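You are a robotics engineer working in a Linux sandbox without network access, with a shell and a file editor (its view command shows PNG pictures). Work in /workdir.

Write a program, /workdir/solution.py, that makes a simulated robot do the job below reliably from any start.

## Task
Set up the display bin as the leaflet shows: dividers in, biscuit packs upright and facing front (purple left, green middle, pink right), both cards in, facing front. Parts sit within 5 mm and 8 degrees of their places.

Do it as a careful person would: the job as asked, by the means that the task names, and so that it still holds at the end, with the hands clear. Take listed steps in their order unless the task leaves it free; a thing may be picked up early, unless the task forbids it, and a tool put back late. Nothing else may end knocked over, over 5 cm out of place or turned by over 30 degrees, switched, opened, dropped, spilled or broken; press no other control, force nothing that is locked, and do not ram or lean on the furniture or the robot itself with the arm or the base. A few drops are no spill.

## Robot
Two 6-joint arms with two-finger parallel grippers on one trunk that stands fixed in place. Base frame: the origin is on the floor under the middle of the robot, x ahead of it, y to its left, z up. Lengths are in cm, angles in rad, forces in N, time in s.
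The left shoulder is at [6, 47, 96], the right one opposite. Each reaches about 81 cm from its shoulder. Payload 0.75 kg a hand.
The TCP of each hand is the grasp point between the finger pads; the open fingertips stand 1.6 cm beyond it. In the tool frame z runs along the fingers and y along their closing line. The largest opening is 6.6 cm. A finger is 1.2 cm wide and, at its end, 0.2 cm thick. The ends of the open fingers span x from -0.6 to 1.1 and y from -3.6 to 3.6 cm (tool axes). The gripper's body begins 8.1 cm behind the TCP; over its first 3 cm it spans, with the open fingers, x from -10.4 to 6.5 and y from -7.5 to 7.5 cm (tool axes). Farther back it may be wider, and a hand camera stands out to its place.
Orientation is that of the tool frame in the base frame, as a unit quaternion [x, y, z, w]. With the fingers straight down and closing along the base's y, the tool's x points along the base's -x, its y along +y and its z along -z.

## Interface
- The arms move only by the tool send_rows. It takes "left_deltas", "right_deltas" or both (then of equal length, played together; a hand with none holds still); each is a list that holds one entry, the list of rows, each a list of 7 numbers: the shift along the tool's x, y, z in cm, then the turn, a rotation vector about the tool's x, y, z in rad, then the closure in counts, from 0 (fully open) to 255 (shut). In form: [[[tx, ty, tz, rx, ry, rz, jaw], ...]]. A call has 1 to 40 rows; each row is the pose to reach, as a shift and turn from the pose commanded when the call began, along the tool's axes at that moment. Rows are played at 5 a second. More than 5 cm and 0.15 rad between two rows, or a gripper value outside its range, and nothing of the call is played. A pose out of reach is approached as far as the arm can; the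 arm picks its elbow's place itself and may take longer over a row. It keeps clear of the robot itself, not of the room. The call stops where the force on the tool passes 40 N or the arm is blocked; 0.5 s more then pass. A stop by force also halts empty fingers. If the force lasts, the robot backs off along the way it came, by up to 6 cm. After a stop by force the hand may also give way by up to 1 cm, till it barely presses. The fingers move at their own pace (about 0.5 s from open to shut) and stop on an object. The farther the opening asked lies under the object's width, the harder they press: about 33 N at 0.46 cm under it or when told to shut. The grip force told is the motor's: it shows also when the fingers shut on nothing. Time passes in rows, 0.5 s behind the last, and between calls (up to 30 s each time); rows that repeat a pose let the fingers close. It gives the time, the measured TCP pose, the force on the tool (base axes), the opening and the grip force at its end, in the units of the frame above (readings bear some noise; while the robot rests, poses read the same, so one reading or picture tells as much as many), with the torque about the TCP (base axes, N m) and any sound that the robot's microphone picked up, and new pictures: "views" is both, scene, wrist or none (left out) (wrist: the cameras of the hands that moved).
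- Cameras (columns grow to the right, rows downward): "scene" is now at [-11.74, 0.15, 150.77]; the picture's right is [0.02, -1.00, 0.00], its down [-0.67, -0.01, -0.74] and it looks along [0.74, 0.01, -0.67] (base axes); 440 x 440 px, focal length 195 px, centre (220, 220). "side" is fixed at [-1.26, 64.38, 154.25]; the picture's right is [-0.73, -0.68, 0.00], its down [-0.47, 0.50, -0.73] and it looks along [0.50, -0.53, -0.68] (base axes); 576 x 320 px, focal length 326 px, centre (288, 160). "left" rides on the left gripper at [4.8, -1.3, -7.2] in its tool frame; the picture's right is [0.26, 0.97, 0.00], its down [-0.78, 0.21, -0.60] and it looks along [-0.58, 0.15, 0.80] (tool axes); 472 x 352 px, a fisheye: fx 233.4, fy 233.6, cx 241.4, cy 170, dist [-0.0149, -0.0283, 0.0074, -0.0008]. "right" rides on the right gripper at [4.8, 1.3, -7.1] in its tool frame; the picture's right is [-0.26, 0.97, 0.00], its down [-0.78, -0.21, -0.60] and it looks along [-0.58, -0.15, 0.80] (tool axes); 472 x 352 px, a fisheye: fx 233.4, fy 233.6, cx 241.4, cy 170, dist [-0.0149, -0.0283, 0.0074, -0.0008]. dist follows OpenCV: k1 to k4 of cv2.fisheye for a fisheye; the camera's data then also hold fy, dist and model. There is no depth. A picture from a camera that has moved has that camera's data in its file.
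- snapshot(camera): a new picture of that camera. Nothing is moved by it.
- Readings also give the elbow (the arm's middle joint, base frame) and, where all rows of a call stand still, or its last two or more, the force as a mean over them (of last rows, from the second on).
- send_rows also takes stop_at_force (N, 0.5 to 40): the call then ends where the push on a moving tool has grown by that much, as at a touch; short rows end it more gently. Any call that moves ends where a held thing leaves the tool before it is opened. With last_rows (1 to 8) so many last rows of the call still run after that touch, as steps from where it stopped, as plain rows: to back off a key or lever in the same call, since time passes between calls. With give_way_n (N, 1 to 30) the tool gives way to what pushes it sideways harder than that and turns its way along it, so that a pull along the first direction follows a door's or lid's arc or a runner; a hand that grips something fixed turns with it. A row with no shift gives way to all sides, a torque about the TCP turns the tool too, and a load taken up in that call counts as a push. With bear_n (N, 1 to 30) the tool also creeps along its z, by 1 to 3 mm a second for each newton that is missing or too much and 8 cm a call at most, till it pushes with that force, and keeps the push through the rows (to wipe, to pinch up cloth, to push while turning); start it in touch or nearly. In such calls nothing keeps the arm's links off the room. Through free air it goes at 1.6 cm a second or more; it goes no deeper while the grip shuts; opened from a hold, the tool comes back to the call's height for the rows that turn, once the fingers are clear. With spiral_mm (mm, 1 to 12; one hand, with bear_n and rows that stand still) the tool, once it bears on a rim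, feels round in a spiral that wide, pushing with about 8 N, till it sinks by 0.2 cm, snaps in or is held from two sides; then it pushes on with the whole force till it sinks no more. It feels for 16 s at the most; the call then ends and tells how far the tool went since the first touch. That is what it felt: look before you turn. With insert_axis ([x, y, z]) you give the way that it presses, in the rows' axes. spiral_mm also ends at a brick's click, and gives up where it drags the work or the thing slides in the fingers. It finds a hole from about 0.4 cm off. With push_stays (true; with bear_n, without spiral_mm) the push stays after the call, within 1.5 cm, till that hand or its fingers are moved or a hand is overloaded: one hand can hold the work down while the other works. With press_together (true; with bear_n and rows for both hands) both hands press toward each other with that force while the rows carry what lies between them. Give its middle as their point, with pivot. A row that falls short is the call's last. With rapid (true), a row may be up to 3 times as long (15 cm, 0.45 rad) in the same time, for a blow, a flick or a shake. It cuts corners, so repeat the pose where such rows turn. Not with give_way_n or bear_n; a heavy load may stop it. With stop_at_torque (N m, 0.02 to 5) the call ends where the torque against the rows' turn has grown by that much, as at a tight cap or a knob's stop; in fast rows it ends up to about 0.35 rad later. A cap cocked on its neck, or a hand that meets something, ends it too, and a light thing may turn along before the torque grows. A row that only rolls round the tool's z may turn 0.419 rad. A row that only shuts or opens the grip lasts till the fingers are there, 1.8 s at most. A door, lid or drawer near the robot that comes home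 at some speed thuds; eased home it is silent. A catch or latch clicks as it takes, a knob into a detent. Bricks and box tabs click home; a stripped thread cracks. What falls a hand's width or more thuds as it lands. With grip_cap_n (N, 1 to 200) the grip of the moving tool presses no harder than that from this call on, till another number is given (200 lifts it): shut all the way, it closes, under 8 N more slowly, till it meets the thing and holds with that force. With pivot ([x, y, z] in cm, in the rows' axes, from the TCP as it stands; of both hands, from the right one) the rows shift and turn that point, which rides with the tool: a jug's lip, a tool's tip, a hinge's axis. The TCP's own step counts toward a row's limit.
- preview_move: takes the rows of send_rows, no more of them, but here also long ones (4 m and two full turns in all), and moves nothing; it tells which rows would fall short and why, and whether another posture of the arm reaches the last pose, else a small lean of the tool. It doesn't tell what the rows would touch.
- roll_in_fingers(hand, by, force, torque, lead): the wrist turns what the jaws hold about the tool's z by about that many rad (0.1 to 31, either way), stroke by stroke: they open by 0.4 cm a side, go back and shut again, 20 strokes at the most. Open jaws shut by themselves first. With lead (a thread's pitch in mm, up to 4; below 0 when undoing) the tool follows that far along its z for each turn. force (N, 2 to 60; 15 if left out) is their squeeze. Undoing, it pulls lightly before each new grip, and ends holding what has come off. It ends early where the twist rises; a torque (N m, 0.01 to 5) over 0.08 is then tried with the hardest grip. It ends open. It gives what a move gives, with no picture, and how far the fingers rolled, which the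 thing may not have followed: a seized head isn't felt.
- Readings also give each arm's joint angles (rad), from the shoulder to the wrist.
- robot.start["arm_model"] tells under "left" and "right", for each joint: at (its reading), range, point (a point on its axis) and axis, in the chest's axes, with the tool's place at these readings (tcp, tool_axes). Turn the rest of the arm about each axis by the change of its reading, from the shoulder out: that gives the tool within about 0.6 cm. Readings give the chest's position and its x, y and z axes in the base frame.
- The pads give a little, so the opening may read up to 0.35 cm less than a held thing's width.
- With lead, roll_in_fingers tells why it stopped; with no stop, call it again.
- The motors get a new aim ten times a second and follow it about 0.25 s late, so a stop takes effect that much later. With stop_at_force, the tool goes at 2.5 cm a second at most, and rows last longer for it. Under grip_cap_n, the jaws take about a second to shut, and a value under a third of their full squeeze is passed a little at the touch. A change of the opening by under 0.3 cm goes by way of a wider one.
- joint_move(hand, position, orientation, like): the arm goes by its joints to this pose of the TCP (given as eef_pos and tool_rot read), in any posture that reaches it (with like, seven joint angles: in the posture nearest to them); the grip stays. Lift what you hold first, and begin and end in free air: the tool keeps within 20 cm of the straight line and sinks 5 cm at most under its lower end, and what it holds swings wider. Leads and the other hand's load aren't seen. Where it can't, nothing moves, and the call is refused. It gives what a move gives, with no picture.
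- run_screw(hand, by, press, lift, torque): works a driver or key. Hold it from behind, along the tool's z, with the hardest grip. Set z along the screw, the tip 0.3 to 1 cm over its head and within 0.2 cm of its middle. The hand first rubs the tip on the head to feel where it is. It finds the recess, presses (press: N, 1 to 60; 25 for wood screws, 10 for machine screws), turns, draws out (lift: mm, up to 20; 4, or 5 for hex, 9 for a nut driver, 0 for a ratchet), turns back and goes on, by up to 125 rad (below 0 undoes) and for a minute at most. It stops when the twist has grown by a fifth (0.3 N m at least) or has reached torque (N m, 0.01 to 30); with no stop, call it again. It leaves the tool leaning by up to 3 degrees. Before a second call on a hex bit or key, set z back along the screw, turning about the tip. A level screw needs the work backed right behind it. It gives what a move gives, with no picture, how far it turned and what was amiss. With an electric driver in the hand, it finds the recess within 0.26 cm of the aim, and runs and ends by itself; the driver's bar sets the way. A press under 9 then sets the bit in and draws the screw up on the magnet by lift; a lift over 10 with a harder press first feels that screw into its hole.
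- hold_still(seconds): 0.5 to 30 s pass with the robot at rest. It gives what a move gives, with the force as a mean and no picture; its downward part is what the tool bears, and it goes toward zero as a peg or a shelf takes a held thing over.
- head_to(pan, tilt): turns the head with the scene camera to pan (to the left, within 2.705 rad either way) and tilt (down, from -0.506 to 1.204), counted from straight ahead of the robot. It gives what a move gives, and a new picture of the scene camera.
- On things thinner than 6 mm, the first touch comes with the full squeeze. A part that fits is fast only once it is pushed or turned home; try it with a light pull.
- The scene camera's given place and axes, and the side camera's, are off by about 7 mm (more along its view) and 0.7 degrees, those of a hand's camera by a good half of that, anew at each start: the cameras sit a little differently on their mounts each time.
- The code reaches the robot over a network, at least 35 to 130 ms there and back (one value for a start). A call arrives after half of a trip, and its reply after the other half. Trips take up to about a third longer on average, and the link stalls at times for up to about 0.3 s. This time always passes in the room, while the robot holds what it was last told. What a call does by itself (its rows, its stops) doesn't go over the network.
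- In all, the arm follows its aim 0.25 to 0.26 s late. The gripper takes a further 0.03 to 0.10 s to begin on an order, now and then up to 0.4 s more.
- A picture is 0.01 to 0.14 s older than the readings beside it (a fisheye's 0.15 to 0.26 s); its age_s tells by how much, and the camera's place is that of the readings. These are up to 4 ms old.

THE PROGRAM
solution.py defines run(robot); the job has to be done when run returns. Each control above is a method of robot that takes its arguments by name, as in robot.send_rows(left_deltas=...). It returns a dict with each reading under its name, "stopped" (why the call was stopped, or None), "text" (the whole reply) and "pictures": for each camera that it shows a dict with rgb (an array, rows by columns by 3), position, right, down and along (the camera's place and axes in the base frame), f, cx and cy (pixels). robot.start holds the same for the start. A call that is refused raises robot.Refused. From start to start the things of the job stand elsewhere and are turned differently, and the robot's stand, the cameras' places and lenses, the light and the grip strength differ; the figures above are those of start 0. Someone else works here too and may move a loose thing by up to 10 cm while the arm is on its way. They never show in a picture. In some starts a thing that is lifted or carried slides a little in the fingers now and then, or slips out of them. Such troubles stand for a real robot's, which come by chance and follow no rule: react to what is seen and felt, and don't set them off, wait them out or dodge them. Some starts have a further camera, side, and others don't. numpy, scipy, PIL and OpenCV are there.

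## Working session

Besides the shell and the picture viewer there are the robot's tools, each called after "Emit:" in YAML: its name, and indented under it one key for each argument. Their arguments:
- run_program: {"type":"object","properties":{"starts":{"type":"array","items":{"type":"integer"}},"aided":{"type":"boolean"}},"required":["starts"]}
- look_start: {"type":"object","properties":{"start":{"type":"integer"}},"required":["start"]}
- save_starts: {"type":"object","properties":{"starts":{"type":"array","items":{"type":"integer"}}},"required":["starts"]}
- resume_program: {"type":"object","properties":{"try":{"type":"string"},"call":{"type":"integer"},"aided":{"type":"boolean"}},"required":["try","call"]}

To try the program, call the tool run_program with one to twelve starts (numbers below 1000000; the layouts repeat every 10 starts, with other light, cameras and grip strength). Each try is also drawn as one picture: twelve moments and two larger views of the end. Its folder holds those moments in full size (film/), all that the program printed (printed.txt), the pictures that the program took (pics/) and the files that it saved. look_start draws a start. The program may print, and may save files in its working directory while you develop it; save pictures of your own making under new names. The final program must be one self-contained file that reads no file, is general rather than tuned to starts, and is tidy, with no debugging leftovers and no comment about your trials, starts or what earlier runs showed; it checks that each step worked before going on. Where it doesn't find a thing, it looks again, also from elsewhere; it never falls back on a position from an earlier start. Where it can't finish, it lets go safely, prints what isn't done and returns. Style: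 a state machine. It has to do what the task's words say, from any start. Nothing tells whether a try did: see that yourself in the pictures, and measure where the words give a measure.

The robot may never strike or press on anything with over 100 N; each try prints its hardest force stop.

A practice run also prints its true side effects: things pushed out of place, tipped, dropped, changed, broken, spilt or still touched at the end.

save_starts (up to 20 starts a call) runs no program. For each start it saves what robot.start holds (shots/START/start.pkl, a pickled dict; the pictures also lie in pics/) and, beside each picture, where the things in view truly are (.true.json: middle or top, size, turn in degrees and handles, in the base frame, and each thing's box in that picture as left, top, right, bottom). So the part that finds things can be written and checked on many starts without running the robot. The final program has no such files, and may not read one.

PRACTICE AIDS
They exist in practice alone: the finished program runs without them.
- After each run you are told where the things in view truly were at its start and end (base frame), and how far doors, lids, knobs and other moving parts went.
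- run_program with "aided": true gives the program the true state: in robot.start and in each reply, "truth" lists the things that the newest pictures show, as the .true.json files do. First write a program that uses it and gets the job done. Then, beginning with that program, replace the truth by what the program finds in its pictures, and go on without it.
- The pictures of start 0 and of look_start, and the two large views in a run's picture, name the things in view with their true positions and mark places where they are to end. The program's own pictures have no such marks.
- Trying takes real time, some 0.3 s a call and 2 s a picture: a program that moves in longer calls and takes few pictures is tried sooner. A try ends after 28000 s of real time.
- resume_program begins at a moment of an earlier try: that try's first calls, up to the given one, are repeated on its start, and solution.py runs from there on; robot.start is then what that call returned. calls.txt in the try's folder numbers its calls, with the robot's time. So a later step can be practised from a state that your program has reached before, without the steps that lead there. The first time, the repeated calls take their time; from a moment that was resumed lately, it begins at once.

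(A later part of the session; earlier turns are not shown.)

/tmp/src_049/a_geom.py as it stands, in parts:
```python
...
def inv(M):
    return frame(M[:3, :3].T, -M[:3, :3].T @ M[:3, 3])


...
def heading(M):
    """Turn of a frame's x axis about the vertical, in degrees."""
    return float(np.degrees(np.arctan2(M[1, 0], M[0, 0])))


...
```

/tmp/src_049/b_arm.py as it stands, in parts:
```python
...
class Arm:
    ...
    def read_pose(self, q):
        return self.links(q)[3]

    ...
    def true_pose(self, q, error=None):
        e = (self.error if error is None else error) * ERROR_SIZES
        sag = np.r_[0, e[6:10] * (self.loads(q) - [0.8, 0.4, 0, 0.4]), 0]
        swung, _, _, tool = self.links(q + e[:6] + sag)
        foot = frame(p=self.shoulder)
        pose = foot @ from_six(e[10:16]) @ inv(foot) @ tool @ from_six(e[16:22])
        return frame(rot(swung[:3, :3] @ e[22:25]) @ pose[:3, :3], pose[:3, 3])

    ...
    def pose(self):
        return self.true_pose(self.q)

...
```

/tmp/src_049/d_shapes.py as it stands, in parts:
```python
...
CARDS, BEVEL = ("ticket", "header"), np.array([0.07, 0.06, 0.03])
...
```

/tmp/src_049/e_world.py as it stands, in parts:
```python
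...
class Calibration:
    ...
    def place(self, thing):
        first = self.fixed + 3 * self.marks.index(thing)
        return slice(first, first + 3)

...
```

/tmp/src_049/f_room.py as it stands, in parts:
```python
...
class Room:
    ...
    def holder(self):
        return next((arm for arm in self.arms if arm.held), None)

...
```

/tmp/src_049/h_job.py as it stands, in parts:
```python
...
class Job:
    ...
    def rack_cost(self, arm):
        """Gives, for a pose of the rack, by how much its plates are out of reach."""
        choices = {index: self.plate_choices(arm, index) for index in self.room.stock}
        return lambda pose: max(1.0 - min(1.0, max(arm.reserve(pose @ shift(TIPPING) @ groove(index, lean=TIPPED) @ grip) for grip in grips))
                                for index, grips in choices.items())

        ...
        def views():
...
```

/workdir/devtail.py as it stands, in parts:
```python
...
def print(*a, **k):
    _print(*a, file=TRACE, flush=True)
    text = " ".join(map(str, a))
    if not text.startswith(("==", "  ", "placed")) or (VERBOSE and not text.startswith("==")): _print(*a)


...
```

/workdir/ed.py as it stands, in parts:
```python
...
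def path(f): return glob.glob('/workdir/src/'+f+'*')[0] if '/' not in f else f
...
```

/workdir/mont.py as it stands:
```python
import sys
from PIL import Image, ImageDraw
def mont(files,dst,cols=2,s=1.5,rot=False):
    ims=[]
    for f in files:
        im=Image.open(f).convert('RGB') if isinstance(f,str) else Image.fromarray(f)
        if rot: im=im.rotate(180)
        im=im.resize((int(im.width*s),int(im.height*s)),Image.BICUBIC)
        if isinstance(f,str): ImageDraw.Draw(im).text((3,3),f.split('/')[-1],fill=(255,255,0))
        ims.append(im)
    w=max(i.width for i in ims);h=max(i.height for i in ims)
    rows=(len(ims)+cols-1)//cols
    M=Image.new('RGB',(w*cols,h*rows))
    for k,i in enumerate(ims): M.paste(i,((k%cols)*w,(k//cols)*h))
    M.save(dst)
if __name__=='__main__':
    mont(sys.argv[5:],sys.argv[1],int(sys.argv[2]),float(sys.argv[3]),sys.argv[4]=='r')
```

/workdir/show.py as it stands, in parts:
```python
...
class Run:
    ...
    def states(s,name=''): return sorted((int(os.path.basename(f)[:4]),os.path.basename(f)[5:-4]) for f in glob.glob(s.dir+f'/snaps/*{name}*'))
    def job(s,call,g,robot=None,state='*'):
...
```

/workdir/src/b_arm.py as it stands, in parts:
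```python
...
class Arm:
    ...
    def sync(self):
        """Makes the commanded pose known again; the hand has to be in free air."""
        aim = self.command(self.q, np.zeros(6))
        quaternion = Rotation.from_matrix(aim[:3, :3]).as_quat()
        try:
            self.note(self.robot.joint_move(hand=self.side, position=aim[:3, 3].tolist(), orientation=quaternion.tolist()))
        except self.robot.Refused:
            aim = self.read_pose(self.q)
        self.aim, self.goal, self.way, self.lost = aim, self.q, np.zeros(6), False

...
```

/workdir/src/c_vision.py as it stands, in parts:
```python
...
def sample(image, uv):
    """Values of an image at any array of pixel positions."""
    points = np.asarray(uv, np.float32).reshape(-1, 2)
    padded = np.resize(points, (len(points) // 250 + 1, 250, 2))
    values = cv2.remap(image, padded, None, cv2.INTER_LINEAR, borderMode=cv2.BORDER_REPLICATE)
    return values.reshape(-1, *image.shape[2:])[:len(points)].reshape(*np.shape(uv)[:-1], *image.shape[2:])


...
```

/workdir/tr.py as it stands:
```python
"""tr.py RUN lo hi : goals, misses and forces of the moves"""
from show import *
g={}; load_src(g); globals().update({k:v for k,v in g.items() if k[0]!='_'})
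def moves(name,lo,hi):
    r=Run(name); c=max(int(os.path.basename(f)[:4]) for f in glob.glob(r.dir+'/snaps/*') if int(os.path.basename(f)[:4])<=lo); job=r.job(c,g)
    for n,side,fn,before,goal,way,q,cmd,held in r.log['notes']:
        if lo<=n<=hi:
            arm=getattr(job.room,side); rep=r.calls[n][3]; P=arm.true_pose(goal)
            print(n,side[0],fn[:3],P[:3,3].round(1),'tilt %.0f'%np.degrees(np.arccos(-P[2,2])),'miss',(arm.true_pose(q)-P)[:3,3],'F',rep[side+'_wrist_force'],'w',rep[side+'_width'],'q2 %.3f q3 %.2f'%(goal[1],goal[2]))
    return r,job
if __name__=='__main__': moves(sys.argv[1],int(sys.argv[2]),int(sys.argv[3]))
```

```bash
cd /workdir; cat > an12.py <<'E'
from tr import *
for name in sys.argv[1:]:
    r=Run(name); job=r.job(0,g)
    stops=[(n,c[1],(c[3].get('stopped') or c[3]['text'][:0])[:60]) for n,c in r.calls.items() if c[3].get('stopped') or 'out of reach' in c[3].get('text','')]
    print(name,stops[:6],[n for n,c in r.calls.items() if c[1]=='joint_move'][:12])
    for side in ('left','right'):
        arm=getattr(job.room,side)
        rows=np.array([(n,*(arm.read_pose(q)-arm.read_pose(goal))[:3,3]) for n,s,fn,before,goal,way,q,cmd,held in r.log['notes'] if s==side and fn=='follow' and arm.read_pose(goal)[2,3]>84])
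        print(' ',side,[(int(c[0,0]),round(float(np.median(c[:,3])),2)) for c in np.array_split(rows,len(rows)//14)][:22])
E
python an12.py 049_start66 049_start52 037_start33 037_start37 048_start45
```

```text
049_start66 [(230, 'send_rows', 'stopped in row 2 (right hand): the held thing left the tool;')] [1, 3, 234]
  left [(2, -0.0), (122, -0.95), (311, -0.79), (382, -0.83), (442, -0.77), (599, -0.8), (703, -0.81), (760, -0.73), (805, -0.7), (851, -0.78), (909, -0.67), (956, -0.78), (1014, -0.69), (1061, -0.68), (1108, -0.8), (1161, -0.73), (1208, -0.83), (1255, -0.84), (1308, -0.68), (1355, -0.78), (1402, -0.8), (1455, -0.77)]
  right [(4, 0.04), (128, -0.01), (211, 0.0), (308, 0.04), (410, 0.01), (511, -0.01), (570, 0.0), (639, -0.04), (701, 0.02), (757, 0.08), (819, 0.03), (878, -0.05), (939, -0.0), (994, -0.01), (1052, 0.05), (1114, 0.01), (1173, -0.06), (1233, -0.02), (1288, -0.01), (1346, -0.01), (1408, -0.06), (1467, -0.01)]
049_start52 [(361, 'send_rows', 'stopped in row 4 (left hand): the held thing left the tool; '), (363, 'send_rows', 'stopped in row 1 (left hand): the held thing left the tool; '), (735, 'send_rows', 'stopped in row 5 (right hand): the held thing left the tool;')] [1, 3, 365, 376, 738]
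  left [(2, 0.06), (245, 0.01), (391, 0.04), (468, -0.05), (624, 0.05), (755, 0.01), (864, -0.08), (927, -0.06), (1078, 0.03), (1222, -0.01)]
  right [(4, 0.02), (120, 0.09), (222, -0.03), (278, -0.06), (390, -0.01), (446, 0.04), (560, -0.0), (628, -0.02), (700, 0.02), (816, 0.05), (908, 0.05), (1002, 0.05), (1107, 0.07), (1240, 0.03), (1281, 0.04)]
037_start33 [(254, 'send_rows', 'stopped in row 1 (right hand): the held thing left the tool;')] [1, 3, 256]
  left [(2, 0.04), (167, 0.02), (338, -0.0), (454, 0.03), (648, 0.04), (704, 0.08), (817, 0.04), (928, 0.08)]
  right [(4, -0.03), (122, -0.01), (173, -0.04), (242, 0.44), (389, 0.43), (490, 0.47), (563, 0.43), (626, 0.37), (733, 0.31), (804, 0.32), (894, 0.13), (978, 0.02)]
037_start37 [(330, 'send_rows', 'stopped in row 9 (left hand): the held thing left the tool; ')] [1, 3, 334]
  left [(2, 0.03), (215, 0.03), (358, -0.02), (485, 0.08), (629, 0.1), (753, 0.13), (914, 0.13)]
  right [(4, 0.0), (139, -0.03), (191, -0.05), (249, -0.04), (357, -0.05), (470, -0.25), (551, -0.12), (657, -0.17), (754, -0.3), (842, -0.16), (942, -0.19), (997, -0.19)]
048_start45 [(389, 'send_rows', 'stopped in row 10 (right hand): the held thing left the tool'), (636, 'send_rows', 'stopped in row 3 (left hand): the held thing left the tool; '), (901, 'send_rows', 'stopped in row 5 (right hand): the held thing left the tool;')] [1, 3, 393, 640, 905]
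  left [(2, -0.02), (118, 0.0), (388, -0.26), (541, -0.25), (652, 0.01), (739, 0.04), (920, 0.24), (980, 0.24), (1080, 0.31)]
  right [(4, 0.0), (149, 0.03), (246, 0.03), (313, -0.0), (377, 0.02), (499, -0.03), (593, -0.1), (666, -0.11), (789, -0.17), (868, -0.01), (947, 0.06), (1093, -0.01), (1146, 0.02)]
```

```bash
cd /workdir; cat > an13.py <<'E'
from tr import *
r=Run('037_start33')
for n in (254,255,256,257):
    c=r.calls[n]; print(n,c[1],{k:(np.round(v,3).tolist() if k in('position','orientation') else '') for k,v in c[2].items()},c[3]['text'][:330].replace('\n',' | '))
r=Run('049_start66')
for n in (230,):
    c=r.calls[n]; print(n,c[1],c[3]['text'][:400].replace('\n',' | '))
E
python an13.py; python tr.py 037_start33 250 275 | cut -c1-110
```

```text
254 send_rows {'left_deltas': ''} time: 417.5 | left_eef_pos: [38.92, 8.29, 85.44] | left_tool_rot: [-0.542, 0.618, -0.496, -0.28] | left_wrist_force: [1.3, -1.2, -0.4] | left_ft_torque: [0.1, 0.01, 0.03] | left_width: 6.59 | left_gripper_force: 0.1 | left_joint angles: [0.613, 0.546, 0.0, 2.079, 2.155, 0.873, 0.117] | left_elbow: [22.92, 35.1, 118.5] | right_eef_pos: [25.4, -0.5
255 hold_still {'seconds': ''} time: 418.5 | left_eef_pos: [38.91, 8.29, 85.44] | left_tool_rot: [-0.543, 0.617, -0.496, -0.28] | left_wrist_force: [0.1, -0.8, 0.0] | left_mean force: [0.02, -0.19, 0.06] | left_ft_torque: [0.08, 0.01, 0.08] | left_width: 6.59 | left_gripper_force: 0.1 | left_joint angles: [0.613, 0.546, 0.0, 2.079, 2.154, 0.873, 0.12] | left_elbow: [22.92, 35.
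256 joint_move {'hand': '', 'position': [39.298, 8.018, 86.628], 'orientation': [-0.535, 0.616, -0.507, -0.278]} time: 420.4 | left_eef_pos: [38.87, 8.28, 85.43] | left_tool_rot: [-0.543, 0.617, -0.494, -0.282] | left_wrist_force: [-1.1, 1.2, -0.6] | left_ft_torque: [-0.09, -0.01, 0.02] | left_width: 6.59 | left_gripper_force: 0.1 | left_joint angles: [0.613, 0.546, 0.0, 2.079, 2.152, 0.873, 0.126] | left_elbow: [22.92, 35.1, 118.5] | right_eef_pos: [25.39,
257 send_rows {'left_deltas': ''} time: 426.1 | left_eef_pos: [36.65, 43.88, 101.37] | left_tool_rot: [0.052, 0.996, -0.003, 0.071] | left_wrist_force: [0.6, -0.6, -2.2] | left_ft_torque: [-0.06, -0.11, 0.0] | left_width: 6.59 | left_gripper_force: 0.0 | left_joint angles: [0.101, -0.246, 0.0, 1.997, 0.0, 1.25, -0.003] | left_elbow: [4.49, 47.19, 126.5] | right_eef_pos: [25.39, -
230 send_rows time: 421.5 | left_eef_pos: [37.62, 7.34, 99.32] | left_tool_rot: [0.525, 0.716, -0.263, 0.378] | left_wrist_force: [0.5, -0.7, 0.4] | left_ft_torque: [-0.01, -0.07, 0.09] | left_width: 6.56 | left_gripper_force: 0.0 | left_joint angles: [0.744, 0.117, 0.0, 1.95, 1.171, 0.44, -1.463] | left_elbow: [12.9, 40.59, 125.1] | right_eef_pos: [42.24, -4.83, 88.31] | right_tool_rot: [0.028, 0.99, -0.028, 0.137] | right_wrist_fo
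250 r fol [26.7 -2.  90.2] tilt 62 miss [-0.07  0.05 -0.01] F [0.5, 0.4, 1.4] w 5.53 q2 0.417 q3 1.95
254 l fol [39.6  8.6 86.1] tilt 71 miss [0. 0. 0.] F [1.3, -1.2, -0.4] w 6.59 q2 0.546 q3 2.08
260 l fol [16.4  8.8 88.2] tilt 49 miss [0.02 0.14 0.03] F [0.4, -0.6, 1.6] w 6.59 q2 0.138 q3 2.35
263 r fol [ 37.4 -34.1  82.1] tilt 20 miss [0.06 0.12 0.06] F [2.9, 0.5, -0.9] w 6.59 q2 0.214 q3 2.24
266 r fol [ 37.4 -34.1  78.5] tilt 20 miss [-0.01  0.21  0.13] F [-0.3, -0.2, 2.3] w 6.59 q2 0.322 q3 2.25
267 r set [ 37.4 -34.1  78.5] tilt 20 miss [0.2  0.05 0.11] F [-2.4, -1.3, 1.4] w 6.59 q2 0.322 q3 2.25
268 r set [ 37.4 -34.1  78.5] tilt 20 miss [-0.09 -0.   -0.09] F [1.8, -0.2, 0.3] w 6.59 q2 0.322 q3 2.25
269 r fol [ 37.4 -34.1  76.1] tilt 20 miss [-0.26  0.16 -0.06] F [-1.5, -0.5, 2.0] w 6.59 q2 0.399 q3 2.25
270 r gri [ 37.4 -34.1  76.1] tilt 20 miss [-0.16  0.15 -0.09] F [-0.8, -1.3, 3.3] w 5.74 q2 0.399 q3 2.25
271 r fol [ 37.4 -34.1  82.1] tilt 20 miss [0.04 0.27 0.01] F [-0.5, 1.0, -2.1] w 5.74 q2 0.214 q3 2.24
272 r fol [26.6 -1.9 90.3] tilt 62 miss [0.02 0.39 0.73] F [-1.5, -2.0, 0.7] w 5.74 q2 0.415 q3 1.95
```

```bash
cd /workdir; cat > t58.py <<'E'
from tr import *
r=Run(sys.argv[1])
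for c,s in r.states():
    if s=='shift_pack' and c<int(sys.argv[2]):
        import pickle
        fs=glob.glob(r.dir+'/snaps/%04d_shift_pack.pkl'%c)
        job=r.job(c,g); room=job.room
        print(c,job.state,'rack',room.rack.pose[:2,3].round(1),round(heading(room.rack.pose)),'part',job.part and (job.part.kind,job.part.pose[:2,3].round(1),round(heading(job.part.pose))),'cost %.2f'%job.rack_cost(room.right)(room.rack.pose),list(room.stock))
    if s=='put_down' and c<int(sys.argv[2]):
        job=r.job(c,g); print('    held',job.room.holder.held.kind,job.room.holder.held.pose[:2,3].round(1))
E
python t58.py 049_start56 330; grep -n "^placed\|give_up" runs/049_start56/trace.txt | head -5; grep -n "return_rack" -A3 runs/049_start56/trace.txt | sed -n 1,24p | cut -c1-120
```

```text
134 shift_pack rack [ 68.2 -37.7] 10 part ('green', array([ 52.9, -33.4]), -87) cost 9.40 [0, 1, 2, 3]
    held green [ 53.1 -33.4]
151 shift_pack rack [ 68.2 -37.7] 10 part ('purple', array([ 54.4, -43.8]), -77) cost 9.43 [0, 1, 2, 3]
    held purple [ 54.4 -43.8]
176 shift_pack rack [ 62.4 -37.8] 0 part ('pink', array([ 55.2, -22.6]), -75) cost 3.82 [0, 1, 2, 3]
    held pink [ 55.2 -22.5]
193 shift_pack rack [ 62.4 -37.7] 0 part ('pink', array([ 55. , -22.1]), -90) cost 3.97 [0, 1, 2, 3]
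    held pink [ 55.  -22.2]
209 shift_pack rack [ 62.4 -37.7] 0 part ('pink', array([ 54.7, -22.1]), -90) cost 4.40 [0, 1, 2, 3]
    held pink [ 54.5 -22.2]
226 shift_pack rack [ 62.4 -37.8] 0 part ('pink', array([ 55.1, -22. ]), -89) cost 4.36 [0, 1, 2, 3]
    held pink [ 55.  -22.1]
242 shift_pack rack [ 62.4 -37.7] 0 part ('pink', array([ 54.9, -22.1]), -90) cost 4.42 [0, 1, 2, 3]
    held pink [ 55.1 -22. ]
259 shift_pack rack [ 62.4 -37.7] 0 part ('pink', array([ 54.7, -22.1]), -90) cost 4.33 [0, 1, 2, 3]
    held pink [ 54.7 -22.2]
277 shift_pack rack [ 62.4 -37.7] 0 part ('pink', array([ 55., -22.]), -90) cost 4.34 [0, 1, 2, 3]
    held pink [ 55.2 -22. ]
293 shift_pack rack [ 62.4 -37.8] 0 part ('pink', array([ 54.6, -22.1]), -90) cost 4.25 [0, 1, 2, 3]
    held pink [ 54.6 -22.1]
309 shift_pack rack [ 62.4 -37.7] 0 part ('pink', array([ 54.8, -22.1]), -90) cost 3.86 [0, 1, 2, 3]
    held pink [ 55. -22.]
325 shift_pack rack [ 62.4 -37.7] 0 part ('pink', array([ 54.7, -22. ]), -90) cost 4.10 [0, 1, 2, 3]
397:== 750 give_up t=1304
422:placed right divider 0.90/70 [-1.1  1.4  0.4 -0.9  0.6 -0.7]
434:placed purple pack 5 0.86/38 [-0.4 -1.4  0.5  1.  -0.8  0.5]
446:placed purple pack 4 0.81/39 [-1.3 -0.9  0.4  0.5 -0.7  0.6]
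458:placed purple pack 3 0.97/33 [-0.7 -0.3 -1.2 -0.3 -0.4  0.4]
662:== 1573 return_rack t=2798
663-  rack 0.98/78 [ 0.1  0.1  0.5 -0.1  0.   0.1]
664-  plate 2 1.00/55 [1.4 0.3 1.5 6.6 0.3 0.1]
665-== 1580 choose t=2814
666:== 1580 return_rack t=2814
667-  rack 0.96/75 [ 0.1 -0.   0.2 -0.   0.   0.1]
668-  plate 2 1.00/59 [ 0.1  0.2  2.1  6.7 -0.1  0.2]
669-== 1587 choose t=2829
670:== 1587 return_rack t=2829
671-  rack 0.97/78 [ 0.1 -0.   0.1 -0.   0.   0.1]
672-  plate 2 1.00/59 [ 0.1  0.1  2.3  7.  -0.   0.1]
673-== 1594 choose t=2843
674:== 1594 return_rack t=2843
675-  rack 0.95/66 [-0.  -0.  -0.2  0.  -0.   0.2]
676-  plate 2 1.00/67 [ 0.  -0.1  2.5  7.3 -0.1  0.1]
677:putting the rack back, return_rack: the right hand met something on its way down
678-== 1603 recover t=2856
679-== 1606 choose t=2861
680:== 1606 return_rack t=2861
681-  rack 0.96/69 [ 0.  -0.1 -0.1  0.  -0.   0.2]
682-  plate 2 0.98/62 [-0.  -0.   2.5  7.1 -0.1  0.2]
683:putting the rack back, return_rack: the right hand met something on its way down
684-== 1615 recover t=2875
685-== 1618 choose t=2880
```

View /workdir/runs/049_start56/film.png

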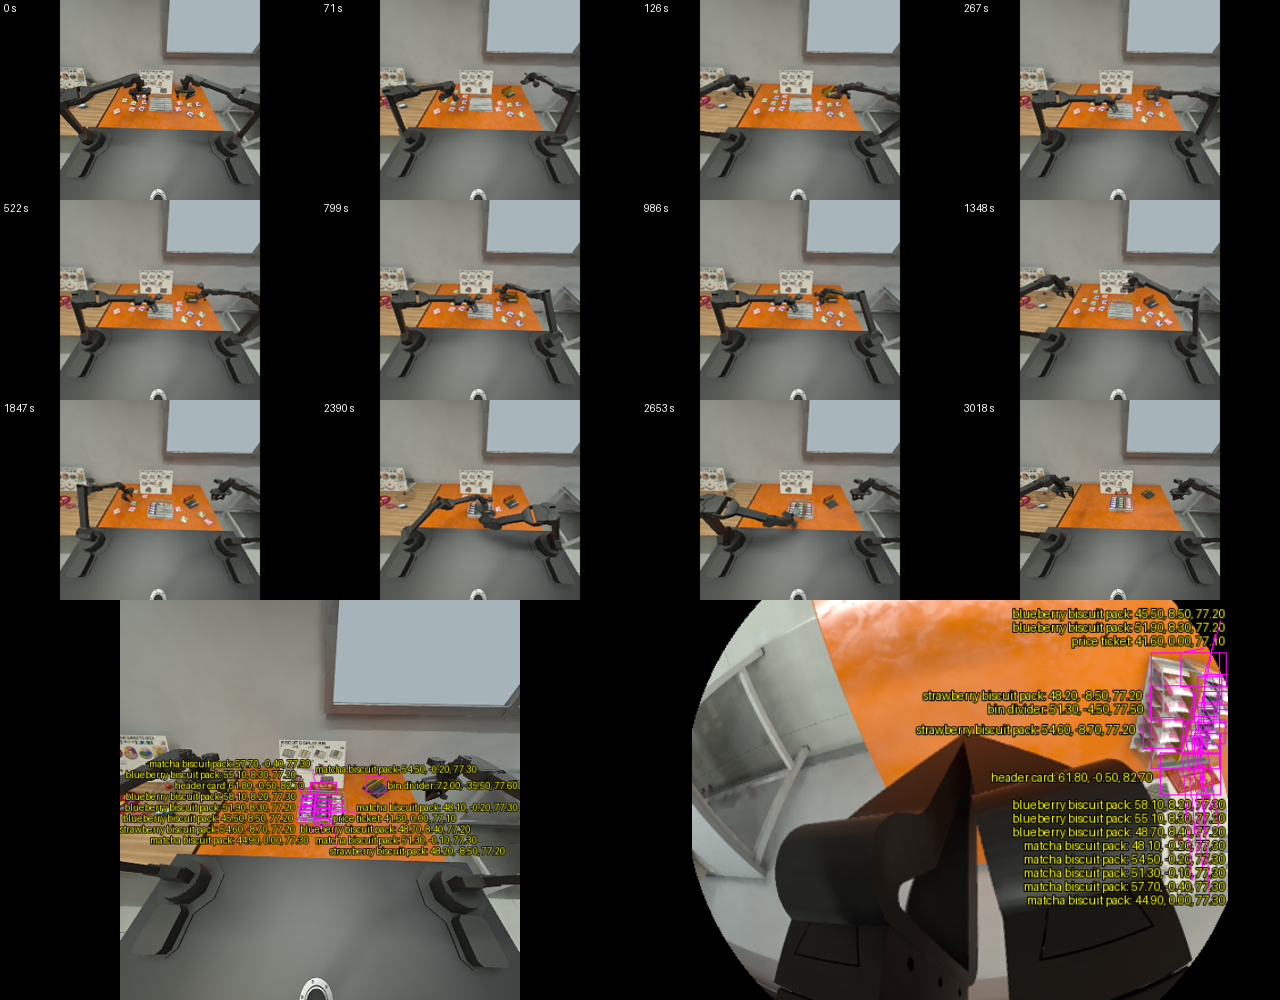

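```bash
cd /workdir; python tr.py 049_start56 1594 1604 | cut -c1-120; python t58.py 049_start56 0; grep -v '^  plate\|^  rack' runs/049_start52/trace.txt | cut -c1-130 | awk '/placed pink pack 1/ {f=1} f' | head -90
```

```text
1594 r fol [ 64.9 -38.5  81.8] tilt 12 miss [ 0.1  -0.13 -0.01] F [0.9, -0.2, -2.1] w 0.0 q2 0.880 q3 1.00
1595 r fol [ 61.6 -38.7  89.4] tilt 34 miss [ 0.13 -0.02  0.11] F [6.1, 0.2, -0.7] w 6.57 q2 0.467 q3 1.59
1598 r fol [ 69.4 -27.9  81.9] tilt 24 miss [ 0.07 -0.04  0.14] F [-7.8, -1.9, 0.8] w 0.0 q2 1.036 q3 0.73
1599 r fol [ 69.4 -27.9  78.9] tilt 24 miss [0.24 0.3  0.86] F [-1.9, 0.7, 6.3] w 0.0 q2 1.079 q3 0.75
1600 r fol [ 69.4 -27.9  76.9] tilt 24 miss [0.7  0.73 2.01] F [-0.7, 0.2, 13.3] w 0.0 q2 1.114 q3 0.75
1601 r set [ 69.4 -27.9  76.9] tilt 24 miss [0.8  0.85 1.81] F [8.5, 4.6, 14.7] w 0.0 q2 1.114 q3 0.75
1602 r set [ 69.4 -27.9  76.9] tilt 24 miss [0.72 0.81 1.77] F [5.9, 2.9, 15.0] w 0.0 q2 1.114 q3 0.75
1603 r set [ 69.4 -27.9  76.9] tilt 24 miss [0.65 0.8  1.76] F [2.1, 3.3, 13.8] w 0.0 q2 1.114 q3 0.75
placed pink pack 1 0.72/38 [ 0.4  0.5 -0.3  0.1  0.9 -0.6]
== 990 choose t=1810
== 990 take_plate t=1810
== 1002 choose t=1828
== 1002 insert t=1828
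  grasp 0.96/49 [-0.9  1.9  0.  -0.  -0.   0.3] 0.19
  display 0.72/104 [ 2.3 -1.3  0.4 -0.   0.   0.9]
  grasp 0.92/50 [ 0.3 -0.1  0.1 -0.  -0.  -0.4] 0.19
  off [ 0.6  -0.32 -0.83  0.6  -0.75 -0.5 ]
  display 0.83/69 [ 2.6 -2.4  0.4 -0.1  0.   0.7]
  grasp 0.96/50 [ 0.  -0.2  0.1 -0.1 -0.  -0.4] 0.19
placed price ticket 0.95/66 [-0.8 -4.7  4.2  0.2 -0.4 -0. ]
price ticket, insert: the price ticket did not sit in its place
== 1034 recover t=1883
== 1038 choose t=1894
== 1038 insert t=1894
  grasp 0.97/50 [ 0.2 -0.8  0.1 -0.  -0.   0.1] 0.19
  grasp 0.86/50 [ 0.2 -1.7  0.1 -0.  -0.  -0.4] 0.19
  off [ 0.02 -1.27  0.54  0.02 -1.81  0.51]
  display 0.83/73 [ 2.  -2.3  0.5 -0.1  0.   0.7]
  grasp 0.96/50 [ 0.1  1.1  0.1 -0.  -0.  -0. ] 0.19
placed price ticket 0.97/66 [-1.7 -7.   2.5 -1.9  2.8 -2. ]
price ticket, insert: the price ticket did not sit in its place
== 1066 recover t=1939
== 1070 choose t=1950
== 1070 insert t=1950
  grasp 0.93/48 [-0.9  1.6  0.1 -0.  -0.   1.8] 0.19
  display 0.73/111 [ 2.5 -1.7  0.4 -0.   0.   0.9]
  grasp 0.91/49 [ 0.1 -0.6  0.1 -0.  -0.  -0.9] 0.19
  off [ 0.44 -1.43  0.54  0.43 -2.55  0.68]
  display 0.84/87 [ 1.9 -1.9  0.5 -0.1  0.   0.7]
  grasp 0.95/49 [-0.  -0.6  0.1 -0.1 -0.  -0.2] 0.19
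placed price ticket 0.97/66 [-1.2 -6.9  2.8 -1.8  2.3 -1.8]
price ticket, insert: the price ticket did not sit in its place
== 1098 recover t=1995
== 1102 choose t=2007
== 1102 insert t=2007
  grasp 0.95/48 [-0.7  1.2  0.1 -0.  -0.   2. ] 0.19
  display 0.79/120 [ 2.  -0.7  0.3 -0.   0.   0.7]
  grasp 0.88/50 [-0.  -0.8  0.1 -0.  -0.  -1.6] 0.19
  off [ 1.82 -2.84  2.52  1.81 -4.47  2.28]
  grasp 0.87/50 [ 0.5 -1.2  0.1 -0.  -0.   0.8] 0.19
  off [ 0.65 -1.09  0.3   0.64  0.06  0.1 ]
  display 0.87/95 [ 2.2 -1.4  0.6 -0.1  0.   0.6]
  grasp 0.93/50 [-0.2  0.8  0.1 -0.  -0.   0.2] 0.19
placed price ticket 0.97/66 [-1.2 -7.1  2.9 -1.9  2.5 -2. ]
price ticket, insert: the price ticket did not sit in its place
== 1138 recover t=2058
== 1142 choose t=2070
== 1142 insert t=2070
  grasp 0.93/49 [-0.4  0.4  0.1 -0.  -0.   2. ] 0.19
  grasp 0.91/50 [-0.5 -1.9  0.1 -0.1 -0.  -0.8] 0.19
  off [-0.61  0.47 -0.77 -0.63 -0.9  -0.59]
  display 0.80/106 [ 2.  -1.2  0.5 -0.   0.   0.8]
  grasp 0.94/50 [ 0.1  0.8  0.1 -0.  -0.   0.2] 0.19
price ticket, insert: the price ticket has gone down beside its holder
== 1164 recover t=2104
== 1168 choose t=2116
== 1168 insert t=2116
  grasp 0.97/49 [ 0.5  2.1  0.1 -0.  -0.1  0. ] 0.19
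  display 0.73/117 [ 1.9 -1.6  0.3 -0.   0.   0.7]
  grasp 0.91/50 [-0.4 -1.1  0.1 -0.  -0.  -0.6] 0.19
  off [-0.81 -0.76  0.69 -0.81 -1.35  0.46]
  display 0.74/95 [ 1.5 -1.1  0.5 -0.   0.   0.8]
  grasp 0.93/49 [-0.6 -0.2  0.1 -0.1 -0.   0.2] 0.19
price ticket, insert: the price ticket has gone down beside its holder
== 1189 recover t=2151
== 1193 choose t=2162
== 1193 insert t=2162
  grasp 0.96/48 [ 1.5  1.8  0.1 -0.  -0.   0. ] 0.19
  grasp 0.91/49 [-0.7 -2.   0.1 -0.  -0.  -0.9] 0.19
  off [ 0.54 -1.56  0.92  0.54 -2.39  1.  ]
  display 0.81/101 [ 1.7 -1.5  0.5 -0.1  0.   0.5]
  grasp 0.95/49 [ 0.2  1.1  0.1 -0.  -0.   0.8] 0.19
price ticket, insert: the price ticket has gone down beside its holder
== 1216 recover t=2198
== 1220 choose t=2210
== 1220 insert t=2210
  grasp 0.98/47 [-0.4  1.3  0.1 -0.  -0.1 -1.6] 0.19
  grasp 0.91/50 [ 0.6 -1.3  0.1 -0.  -0.  -0.5] 0.19
  off [ 0.93 -1.39  0.64  0.92 -2.27  1.05]
  display 0.76/102 [ 1.5 -0.5  0.5 -0.1  0.   0.4]
  grasp 0.94/48 [-0.9  0.6  0.1 -0.  -0.   1.4] 0.19
placed price ticket 0.96/66 [-0.1  0.5 -0.4  1.2  0.2  0.4]
== 1243 choose t=2252
== 1243 take_plate t=2252
== 1253 choose t=2269
== 1253 insert t=2269
  grasp 1.00/80 [ 2.1 -0.7  0.7 -0.1 -0.1 -0.1] 0.19
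  display 0.77/104 [ 1.7  0.2  0.4  0.1 -0.   0.3]
```

```bash
cd /workdir; cat > an14.py <<'E'
import glob,re
for d in sorted(glob.glob('runs/04[89]_start*')+glob.glob('runs/037_start*')):
    L=open(d+'/trace.txt').read().split('\n')
    i=[k for k,l in enumerate(L) if l.startswith('placed pink pack 1')]
    j=[k for k,l in enumerate(L) if l.startswith('placed price ticket')]
    h=[k for k,l in enumerate(L) if l.startswith('placed header')]
    if not i or not j: continue
    num=lambda l:[float(x) for x in re.findall(r'-?\d+\.\d*',l.split('[')[1])]
    disp=[num(l)[0] for l in L[i[-1]:j[0]] if l.startswith('  display')]
    offs=[num(l) for l in L[i[-1]:j[0]] if l.startswith('  off')]
    print(d[5:],'display x',disp,'off z',offs[-1][2::3],'ticket',[num(L[k])[:4] for k in j][:1], 'n',len(j),'header',[num(L[k])[2] for k in h])
E
python an14.py; grep -n "def bin_shape" -A28 src/d_shapes.py | cut -d- -f2- | cut -c1-160; grep -n "^PITCH\|^FLOOR\|^WALL\|^RIBS\|^SLOT\|^RIB" src/*.py | cut -c1-200
```

```text
037_start32 display x [] off z [-0.77, -0.97] ticket [[0.9, 1.9, -0.5, -0.6]] n 1 header [-0.5]
037_start33 display x [0.5] off z [0.65, 1.12] ticket [[-0.3, 1.5, -0.7, -0.3]] n 1 header [0.6]
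037_start34 display x [] off z [0.09, -0.07] ticket [[-0.5, 1.1, -0.5, -0.6]] n 1 header [1.0]
037_start35 display x [-0.3] off z [0.24, 0.44] ticket [[0.0, 0.6, 0.2, -0.2]] n 1 header [1.1]
037_start36 display x [] off z [-0.85, -0.39] ticket [[-0.1, 1.8, -0.8, -0.1]] n 1 header [0.5]
037_start37 display x [] off z [0.21, 0.07] ticket [[0.2, 1.0, -0.7, 2.4]] n 1 header [-0.5]
037_start38 display x [] off z [0.3, -0.08] ticket [[0.8, 1.2, -0.3, 0.0]] n 1 header [0.6]
037_start39 display x [0.4] off z [-0.3, -0.22] ticket [[-0.4, 1.6, -1.1, 0.0]] n 1 header [0.6]
037_start40 display x [] off z [0.7, 0.39] ticket [[0.2, 1.2, -0.8, 1.6]] n 1 header [-0.4]
037_start41 display x [] off z [0.69, 0.4] ticket [[1.0, 1.4, -0.5, -0.1]] n 1 header [-0.4]
037_start42 display x [1.7] off z [0.77, 0.86] ticket [[-1.7, -6.9, 2.5, -1.1]] n 2 header [-0.2]
037_start43 display x [] off z [0.58, -0.05] ticket [[0.7, 1.4, -0.4, -0.1]] n 1 header [0.3]
048_start44 display x [0.2, -0.3] off z [-0.12, 0.22] ticket [[-0.6, 1.1, -0.4, -0.3]] n 1 header [0.7]
048_start45 display x [1.1, 0.3] off z [-0.0, 0.38] ticket [[0.5, 0.8, -0.1, -0.7]] n 1 header [0.5]
048_start46 display x [] off z [-0.15, -0.17] ticket [[0.3, 0.2, -0.1, 1.9]] n 1 header [-0.3]
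048_start47 display x [-0.5] off z [0.3, 0.43] ticket [[-1.0, 0.6, -0.2, -0.1]] n 1 header [1.1]
048_start48 display x [] off z [-0.59, -0.49] ticket [[0.2, 1.7, -0.1, -1.7]] n 1 header [0.3]
048_start49 display x [-0.3, -0.0, -2.5] off z [0.56, 0.62] ticket [[-0.2, 0.9, -0.5, 0.4]] n 1 header [1.0]
048_start50 display x [0.9] off z [-0.14, -0.02] ticket [[-0.7, 0.9, -0.5, -0.2]] n 1 header [0.3]
048_start51 display x [0.9, 0.6] off z [-0.35, -0.55] ticket [[-0.3, 1.0, -0.5, -0.2]] n 1 header [0.4]
048_start53 display x [1.1] off z [-0.65, -0.27] ticket [[-1.1, 1.0, -0.6, -0.5]] n 1 header []
048_start54 display x [0.6] off z [-0.99, -0.66] ticket [[0.3, 1.2, -0.3, -0.0]] n 1 header [-0.2]
048_start55 display x [] off z [-0.76, -0.79] ticket [[0.5, 0.7, 0.1, -0.8]] n 1 header [1.0]
049_start52 display x [2.3, 2.6] off z [-0.83, -0.5] ticket [[-0.8, -4.7, 4.2, 0.2]] n 5 header [-0.5]
049_start56 display x [-0.2, 0.7] off z [0.63, 0.65] ticket [[-0.2, 0.6, -0.2, -0.5]] n 1 header [0.6]
049_start57 display x [] off z [-1.09, -0.67] ticket [[-0.3, 0.8, -0.1, -0.1]] n 1 header [1.4]
049_start58 display x [0.6] off z [-0.4, -0.19] ticket [[-0.1, 1.1, -0.4, -0.1]] n 1 header [-0.9]
049_start59 display x [0.5, -0.7] off z [0.01, 0.42] ticket [[-0.3, 0.8, -0.6, -0.2]] n 1 header [0.2]
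049_start60 display x [0.5] off z [0.29, 0.18] ticket [[0.4, 1.9, -0.5, -1.9]] n 1 header [0.7]
049_start61 display x [0.7] off z [-0.88, -0.3] ticket [[-0.8, 1.0, -0.4, -0.3]] n 1 header [1.2]
049_start62 display x [0.6, 1.3] off z [0.39, 0.35] ticket [[-0.8, 1.3, -0.6, -0.7]] n 1 header [0.4]
049_start63 display x [1.5, 1.8] off z [-0.43, -0.23] ticket [[0.4, 0.9, -0.4, 0.7]] n 1 header [0.2]
049_start65 display x [0.9] off z [0.1, -0.02] ticket [[-0.5, 1.2, -0.5, -0.4]] n 1 header [0.5]
169:def bin_shape(eye, view=None):
    points = BIN_EDGES.points
    sight = unit(eye - points)
    roof = lambda s: (sight[:, 0] * s * (RIDGE - EAVE) + sight[:, 2] * RIB) / np.hypot(RIDGE - EAVE, RIB)
    shows = np.select([BIN_ROLES == "ridge", BIN_ROLES == "roof", BIN_ROLES == "face"],
                      [(roof(BIN_SIDES) > 0.25) & (roof(-BIN_SIDES) < 0), roof(BIN_SIDES) > 0.25,
                       sight[:, 0] * BIN_SIDES > 0.2], True)
    behind = points - sight * ((points[:, 2] - FLOOR[2]) / sight[:, 2])[:, None]
    against_table = (np.abs(behind[:, 1]) > FLOOR[1] + 0.15) & (sight[:, 1] * points[:, 1] < 0)
    shows &= (BIN_EDGES.kinds != "grey") | (BIN_ROLES == "floor") | against_table
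    edges = BIN_EDGES[shows]
    return edges[~RIBS.hide(edges.points, eye)]


# The robot's own platform, which overhangs the table, and its mast.
PLATFORM = Solids.box([-60, -80, 77.3], [18.2, 80, 83.5]) + Solids.box([-30, -12, 80], [-3, 12, 170])

# The leaflet's frame lies at the middle of its foot; it leans back.
LEAFLET, LEAFLET_UP = 21.0, np.array([0.5, 0, 0.866])
LEAFLET_EDGES = Edges.join([Edges.line([0, -LEAFLET, 0], [0, LEAFLET, 0], 40, LEAFLET_UP, "white"),
                            *(Edges.line([0, y, 0], [0, y, 0] + 14 * LEAFLET_UP, 14, [0, -y, 0], "white")
                              for y in (LEAFLET, -LEAFLET))])

# The brink, a side edge of the table, has x along it and y inward.
BRINK_EDGES = Edges.line([-20, 0, 0], [20, 0, 0], 50, [0, 1, 0], "orange")

SHAPES = {"leaflet": lambda eye, view=None: LEAFLET_EDGES, "brink": lambda eye, view=None: BRINK_EDGES,
          "bin": bin_shape, "rack": rack_shape, **{kind: pack_shape(kind) for kind in FLAVOURS},
          "ticket": ticket_shape, "divider": plate_shape("divider"), "header": plate_shape("header")}
src/d_shapes.py:26:PITCH, RIB, EAVE, RIDGE, RIB_END, SLOT, WALL = 3.2, 0.43, 2.655, 3.48, 12.71, 4.265, 6.7
src/d_shapes.py:27:FLOOR, SEAT = np.array([9.42, 13.18, 0.2]), 0.4
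src/d_shapes.py:164:RIBS = sum((Solids.box([x - RIB, -RIB_END, 0], [x + RIB, RIB_END, RIDGE],
```

```bash
cd /workdir; cat > an15.py <<'E'
from tr import *
for d in sorted(glob.glob('runs/04[89]_start*')):
    r=Run(os.path.basename(d)); st=r.states(); out=[]
    for (c,s),(c2,_) in zip(st,st[1:]):
        if s!='insert' or c<800: continue
        job=r.job(c,g); arm=job.room.holder
        if not arm or arm.held.kind not in CARDS: continue
        after=r.job(c2,g); a2=getattr(after.room,arm.side); thing=a2.held or after.room.placed.get(job.place)
        if thing is None: continue
        notes=[x for x in r.log['notes'] if c<x[0]<=c2 and x[1]==arm.side]
        k=[i for i,x in enumerate(notes) if x[2]=='grip']
        x=notes[k[0]-1] if k else notes[-1]
        P=inv(after.room.bin.pose@job.place.seat)@a2.true_pose(x[6])@thing.grasp
        out.append('%s %s'%(arm.held.kind[0],(P[1:3,3]*10).round(1)))
    print(d[5:],*out)
E
python an15.py
```

```text
048_start44 t [ 1.2 -0.8] h [0.6 0.8]
048_start45 t [ 0.8 -0.3] h [0.6 0.3]
048_start46 t [ 1.  -0.9] h [ 1.4 -0.9]
048_start47 t [1.  0.4] h [0.2 0.6]
048_start48 t [ 0.6 -0.3] h [0.5 0.9]
048_start49 t [ 1.4 -0.1] h [1.3 0.3]
048_start50 t [ 1.1 -1.2] h [1.6 0.1]
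048_start51 t [ 1.5 -0.7] h [ 0.5 -0.3]
048_start52 t [ 2.2 -0.9] h [2.5 0.2]
048_start53 t [ 1.7 -1.5] h [29.8 -1.3] h [28.7  0. ] h [-0.3  0.2]
048_start54 t [141.3   2.4] t [1.9 0.1] h [ 1.2 -0.8]
048_start55 t [ 1.1 -0.5] h [ 0.7 -0.1]
049_start52 t [2.1 2.7] t [1.9 1.2] t [0.5 1.3] t [0.6 0.3] t [-2.  -5.7] t [-1.8 -5.4] t [ 2.1 -5.3] t [ 2.4 -4.3] h [19.7 -1.6] h [ 1.8 -0.7]
049_start56 t [ 2.  -0.1] h [ 0.3 -0. ]
049_start57 t [1.1 0.3] h [ 0.7 -0.6]
049_start58 t [ 0.8 -0.9] h [ 1.1 -1.1]
049_start59 t [ 1.3 -0.9] h [ 1.5 -0.6]
049_start60 t [ 1.1 -0.4] h [ 0.5 -0. ]
049_start61 t [ 1.3 -1.5] h [1.3 0.4]
049_start62 t [ 1.6 -0.9] h [ 0.6 -0.1]
049_start63 t [ 1.9 -1.1] h [-0.  -0.3]
049_start64 t [135.9   2.6] t [33.3  0.4] t [13.7  0.9] t [34.  -1.3] t [ 7.  -2.2] t [34.1  0.8]
049_start65 t [ 1.6 -0.9] h [0.8 0.7]
049_start66
```

```bash
cd /workdir; python tr.py 049_start52 1010 1034 | grep " r " | cut -c1-120; echo;  python tr.py 049_start52 1148 1166 | grep " r " | cut -c1-120; echo; python tr.py 049_start52 1228 1243 | grep " r " | cut -c1-120; python - <<'E'
from tr import *
r=Run('049_start52')
print([(n,v['side']) for n,v in r.views.items() if 1010<n<1035 or 1148<n<1166 or 1228<n<1244])
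E
```

```text
1010 r fol [32.7 -0.6 82.9] tilt 15 miss [-0.19  0.03  0.09] F [-0.5, 1.2, 0.6] w 0.19 q2 0.989 q3 0.77
1012 r fol [32.7 -0.6 82.9] tilt 15 miss [-0.19  0.01 -0.04] F [0.0, 0.3, 1.0] w 0.19 q2 0.989 q3 0.77
1013 r set [32.7 -0.6 82.9] tilt 15 miss [0.06 0.05 0.11] F [-3.6, -7.4, -0.3] w 0.19 q2 0.989 q3 0.77
1014 r set [32.7 -0.6 82.9] tilt 15 miss [-0.02 -0.11 -0.07] F [3.9, 7.1, -2.9] w 0.19 q2 0.989 q3 0.77
1015 r set [32.7 -0.6 82.9] tilt 15 miss [-0.04 -0.01  0.1 ] F [-1.3, -0.9, 1.3] w 0.19 q2 0.989 q3 0.77
1016 r set [32.7 -0.6 82.9] tilt 15 miss [-0.02  0.07  0.09] F [-5.4, -7.5, -0.2] w 0.19 q2 0.989 q3 0.77
1017 r set [32.7 -0.6 82.9] tilt 15 miss [ 0.09 -0.01  0.04] F [0.8, 0.9, 0.6] w 0.19 q2 0.989 q3 0.77
1022 r fol [32.7 -1.  80.8] tilt 15 miss [-0.25  0.07  0.03] F [-3.8, -6.2, 0.6] w 0.19 q2 1.002 q3 0.81
1027 r fol [32.7 -0.5 79.5] tilt 15 miss [-0.25  0.02  0.15] F [-3.2, -7.6, 1.2] w 0.19 q2 1.047 q3 0.77
1028 r gri [32.7 -0.5 79.5] tilt 15 miss [-0.1   0.07  0.04] F [-0.5, -0.5, 1.1] w 0.8 q2 1.047 q3 0.77
1029 r fol [32.6 -0.5 85.5] tilt 16 miss [-0.03  0.03  0.05] F [0.3, 2.0, -1.8] w 0.8 q2 0.986 q3 0.68
1032 r fol [32.3 -0.5 82. ] tilt 15 miss [ 0.   -0.15  0.1 ] F [-0.1, 1.0, 1.5] w 0.8 q2 1.005 q3 0.76
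1033 r fol [32.3 -0.5 79. ] tilt 15 miss [ 0.04 -0.14  0.05] F [0.4, 0.3, 1.3] w 0.8 q2 1.045 q3 0.79
1034 r gri [32.3 -0.5 79. ] tilt 15 miss [ 0.02 -0.14 -0.06] F [1.1, 1.8, 3.8] w 0.22 q2 1.045 q3 0.79

1148 r fol [32.5 -1.1 82.9] tilt 12 miss [-0.16  0.03  0.12] F [-0.4, 0.6, 1.7] w 0.19 q2 0.910 q3 0.91
1150 r fol [32.5 -1.1 82.9] tilt 12 miss [-0.2  -0.04 -0.04] F [0.0, 1.0, 0.8] w 0.19 q2 0.910 q3 0.91
1151 r set [32.5 -1.1 82.9] tilt 12 miss [-0.09  0.04  0.02] F [-0.9, -1.7, 0.3] w 0.19 q2 0.910 q3 0.91
1152 r set [32.5 -1.1 82.9] tilt 12 miss [-0.14  0.01 -0.02] F [3.8, 7.0, -1.6] w 0.19 q2 0.910 q3 0.91
1153 r set [32.5 -1.1 82.9] tilt 12 miss [-0.05 -0.05  0.04] F [-1.5, -4.8, 0.2] w 0.19 q2 0.910 q3 0.91
1158 r fol [32.5 -1.5 81. ] tilt 13 miss [0.2  0.06 0.66] F [-3.2, -6.6, 6.8] w 0.19 q2 0.929 q3 0.94
1163 r fol [32.5 -1.1 79.6] tilt 13 miss [ 0.62 -0.12  0.44] F [-0.1, -2.4, 0.8] w 0.22 q2 0.963 q3 0.92
1164 r set [32.5 -1.1 79.6] tilt 13 miss [ 0.57 -0.33 -0.2 ] F [6.2, 5.7, 4.9] w 0.22 q2 0.963 q3 0.92

1228 r fol [32.6 -1.  82.7] tilt 15 miss [-0.05 -0.09 -0.  ] F [0.3, -0.2, 1.4] w 0.19 q2 0.955 q3 0.84
1233 r fol [32.6 -1.3 80.7] tilt 15 miss [0.14 0.19 0.73] F [-3.3, -6.4, 6.7] w 0.19 q2 0.973 q3 0.87
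1238 r fol [32.6 -1.1 79.3] tilt 14 miss [ 0.43 -0.13  0.24] F [2.3, -0.1, 2.0] w 0.22 q2 0.982 q3 0.90
1239 r gri [32.6 -1.1 79.3] tilt 14 miss [ 0.12 -0.02  0.1 ] F [0.7, 1.2, 0.6] w 0.83 q2 0.982 q3 0.90
1240 r fol [32.7 -1.1 85.4] tilt 14 miss [0.02 0.02 0.08] F [0.3, 1.4, -2.9] w 0.83 q2 0.911 q3 0.83
1243 r fol [ 36.3 -44.4 101.7] tilt 7 miss [-0.08  0.09  0.05] F [3.0, 1.4, 1.0] w 0.83 q2 -0.250 q3 2.00
[(1019, 'left'), (1021, 'right'), (1024, 'left'), (1026, 'right'), (1031, 'left'), (1155, 'left'), (1157, 'right'), (1160, 'left'), (1162, 'right'), (1230, 'left'), (1232, 'right'), (1235, 'left'), (1237, 'right'), (1242, 'left')]
```

```bash
cd /workdir; python show.py 049_start52 a 3 1 1024 1031 1155 1160 1235 1242 raw
```

```text
[1024, 1031, 1155, 1160, 1235, 1242]
```

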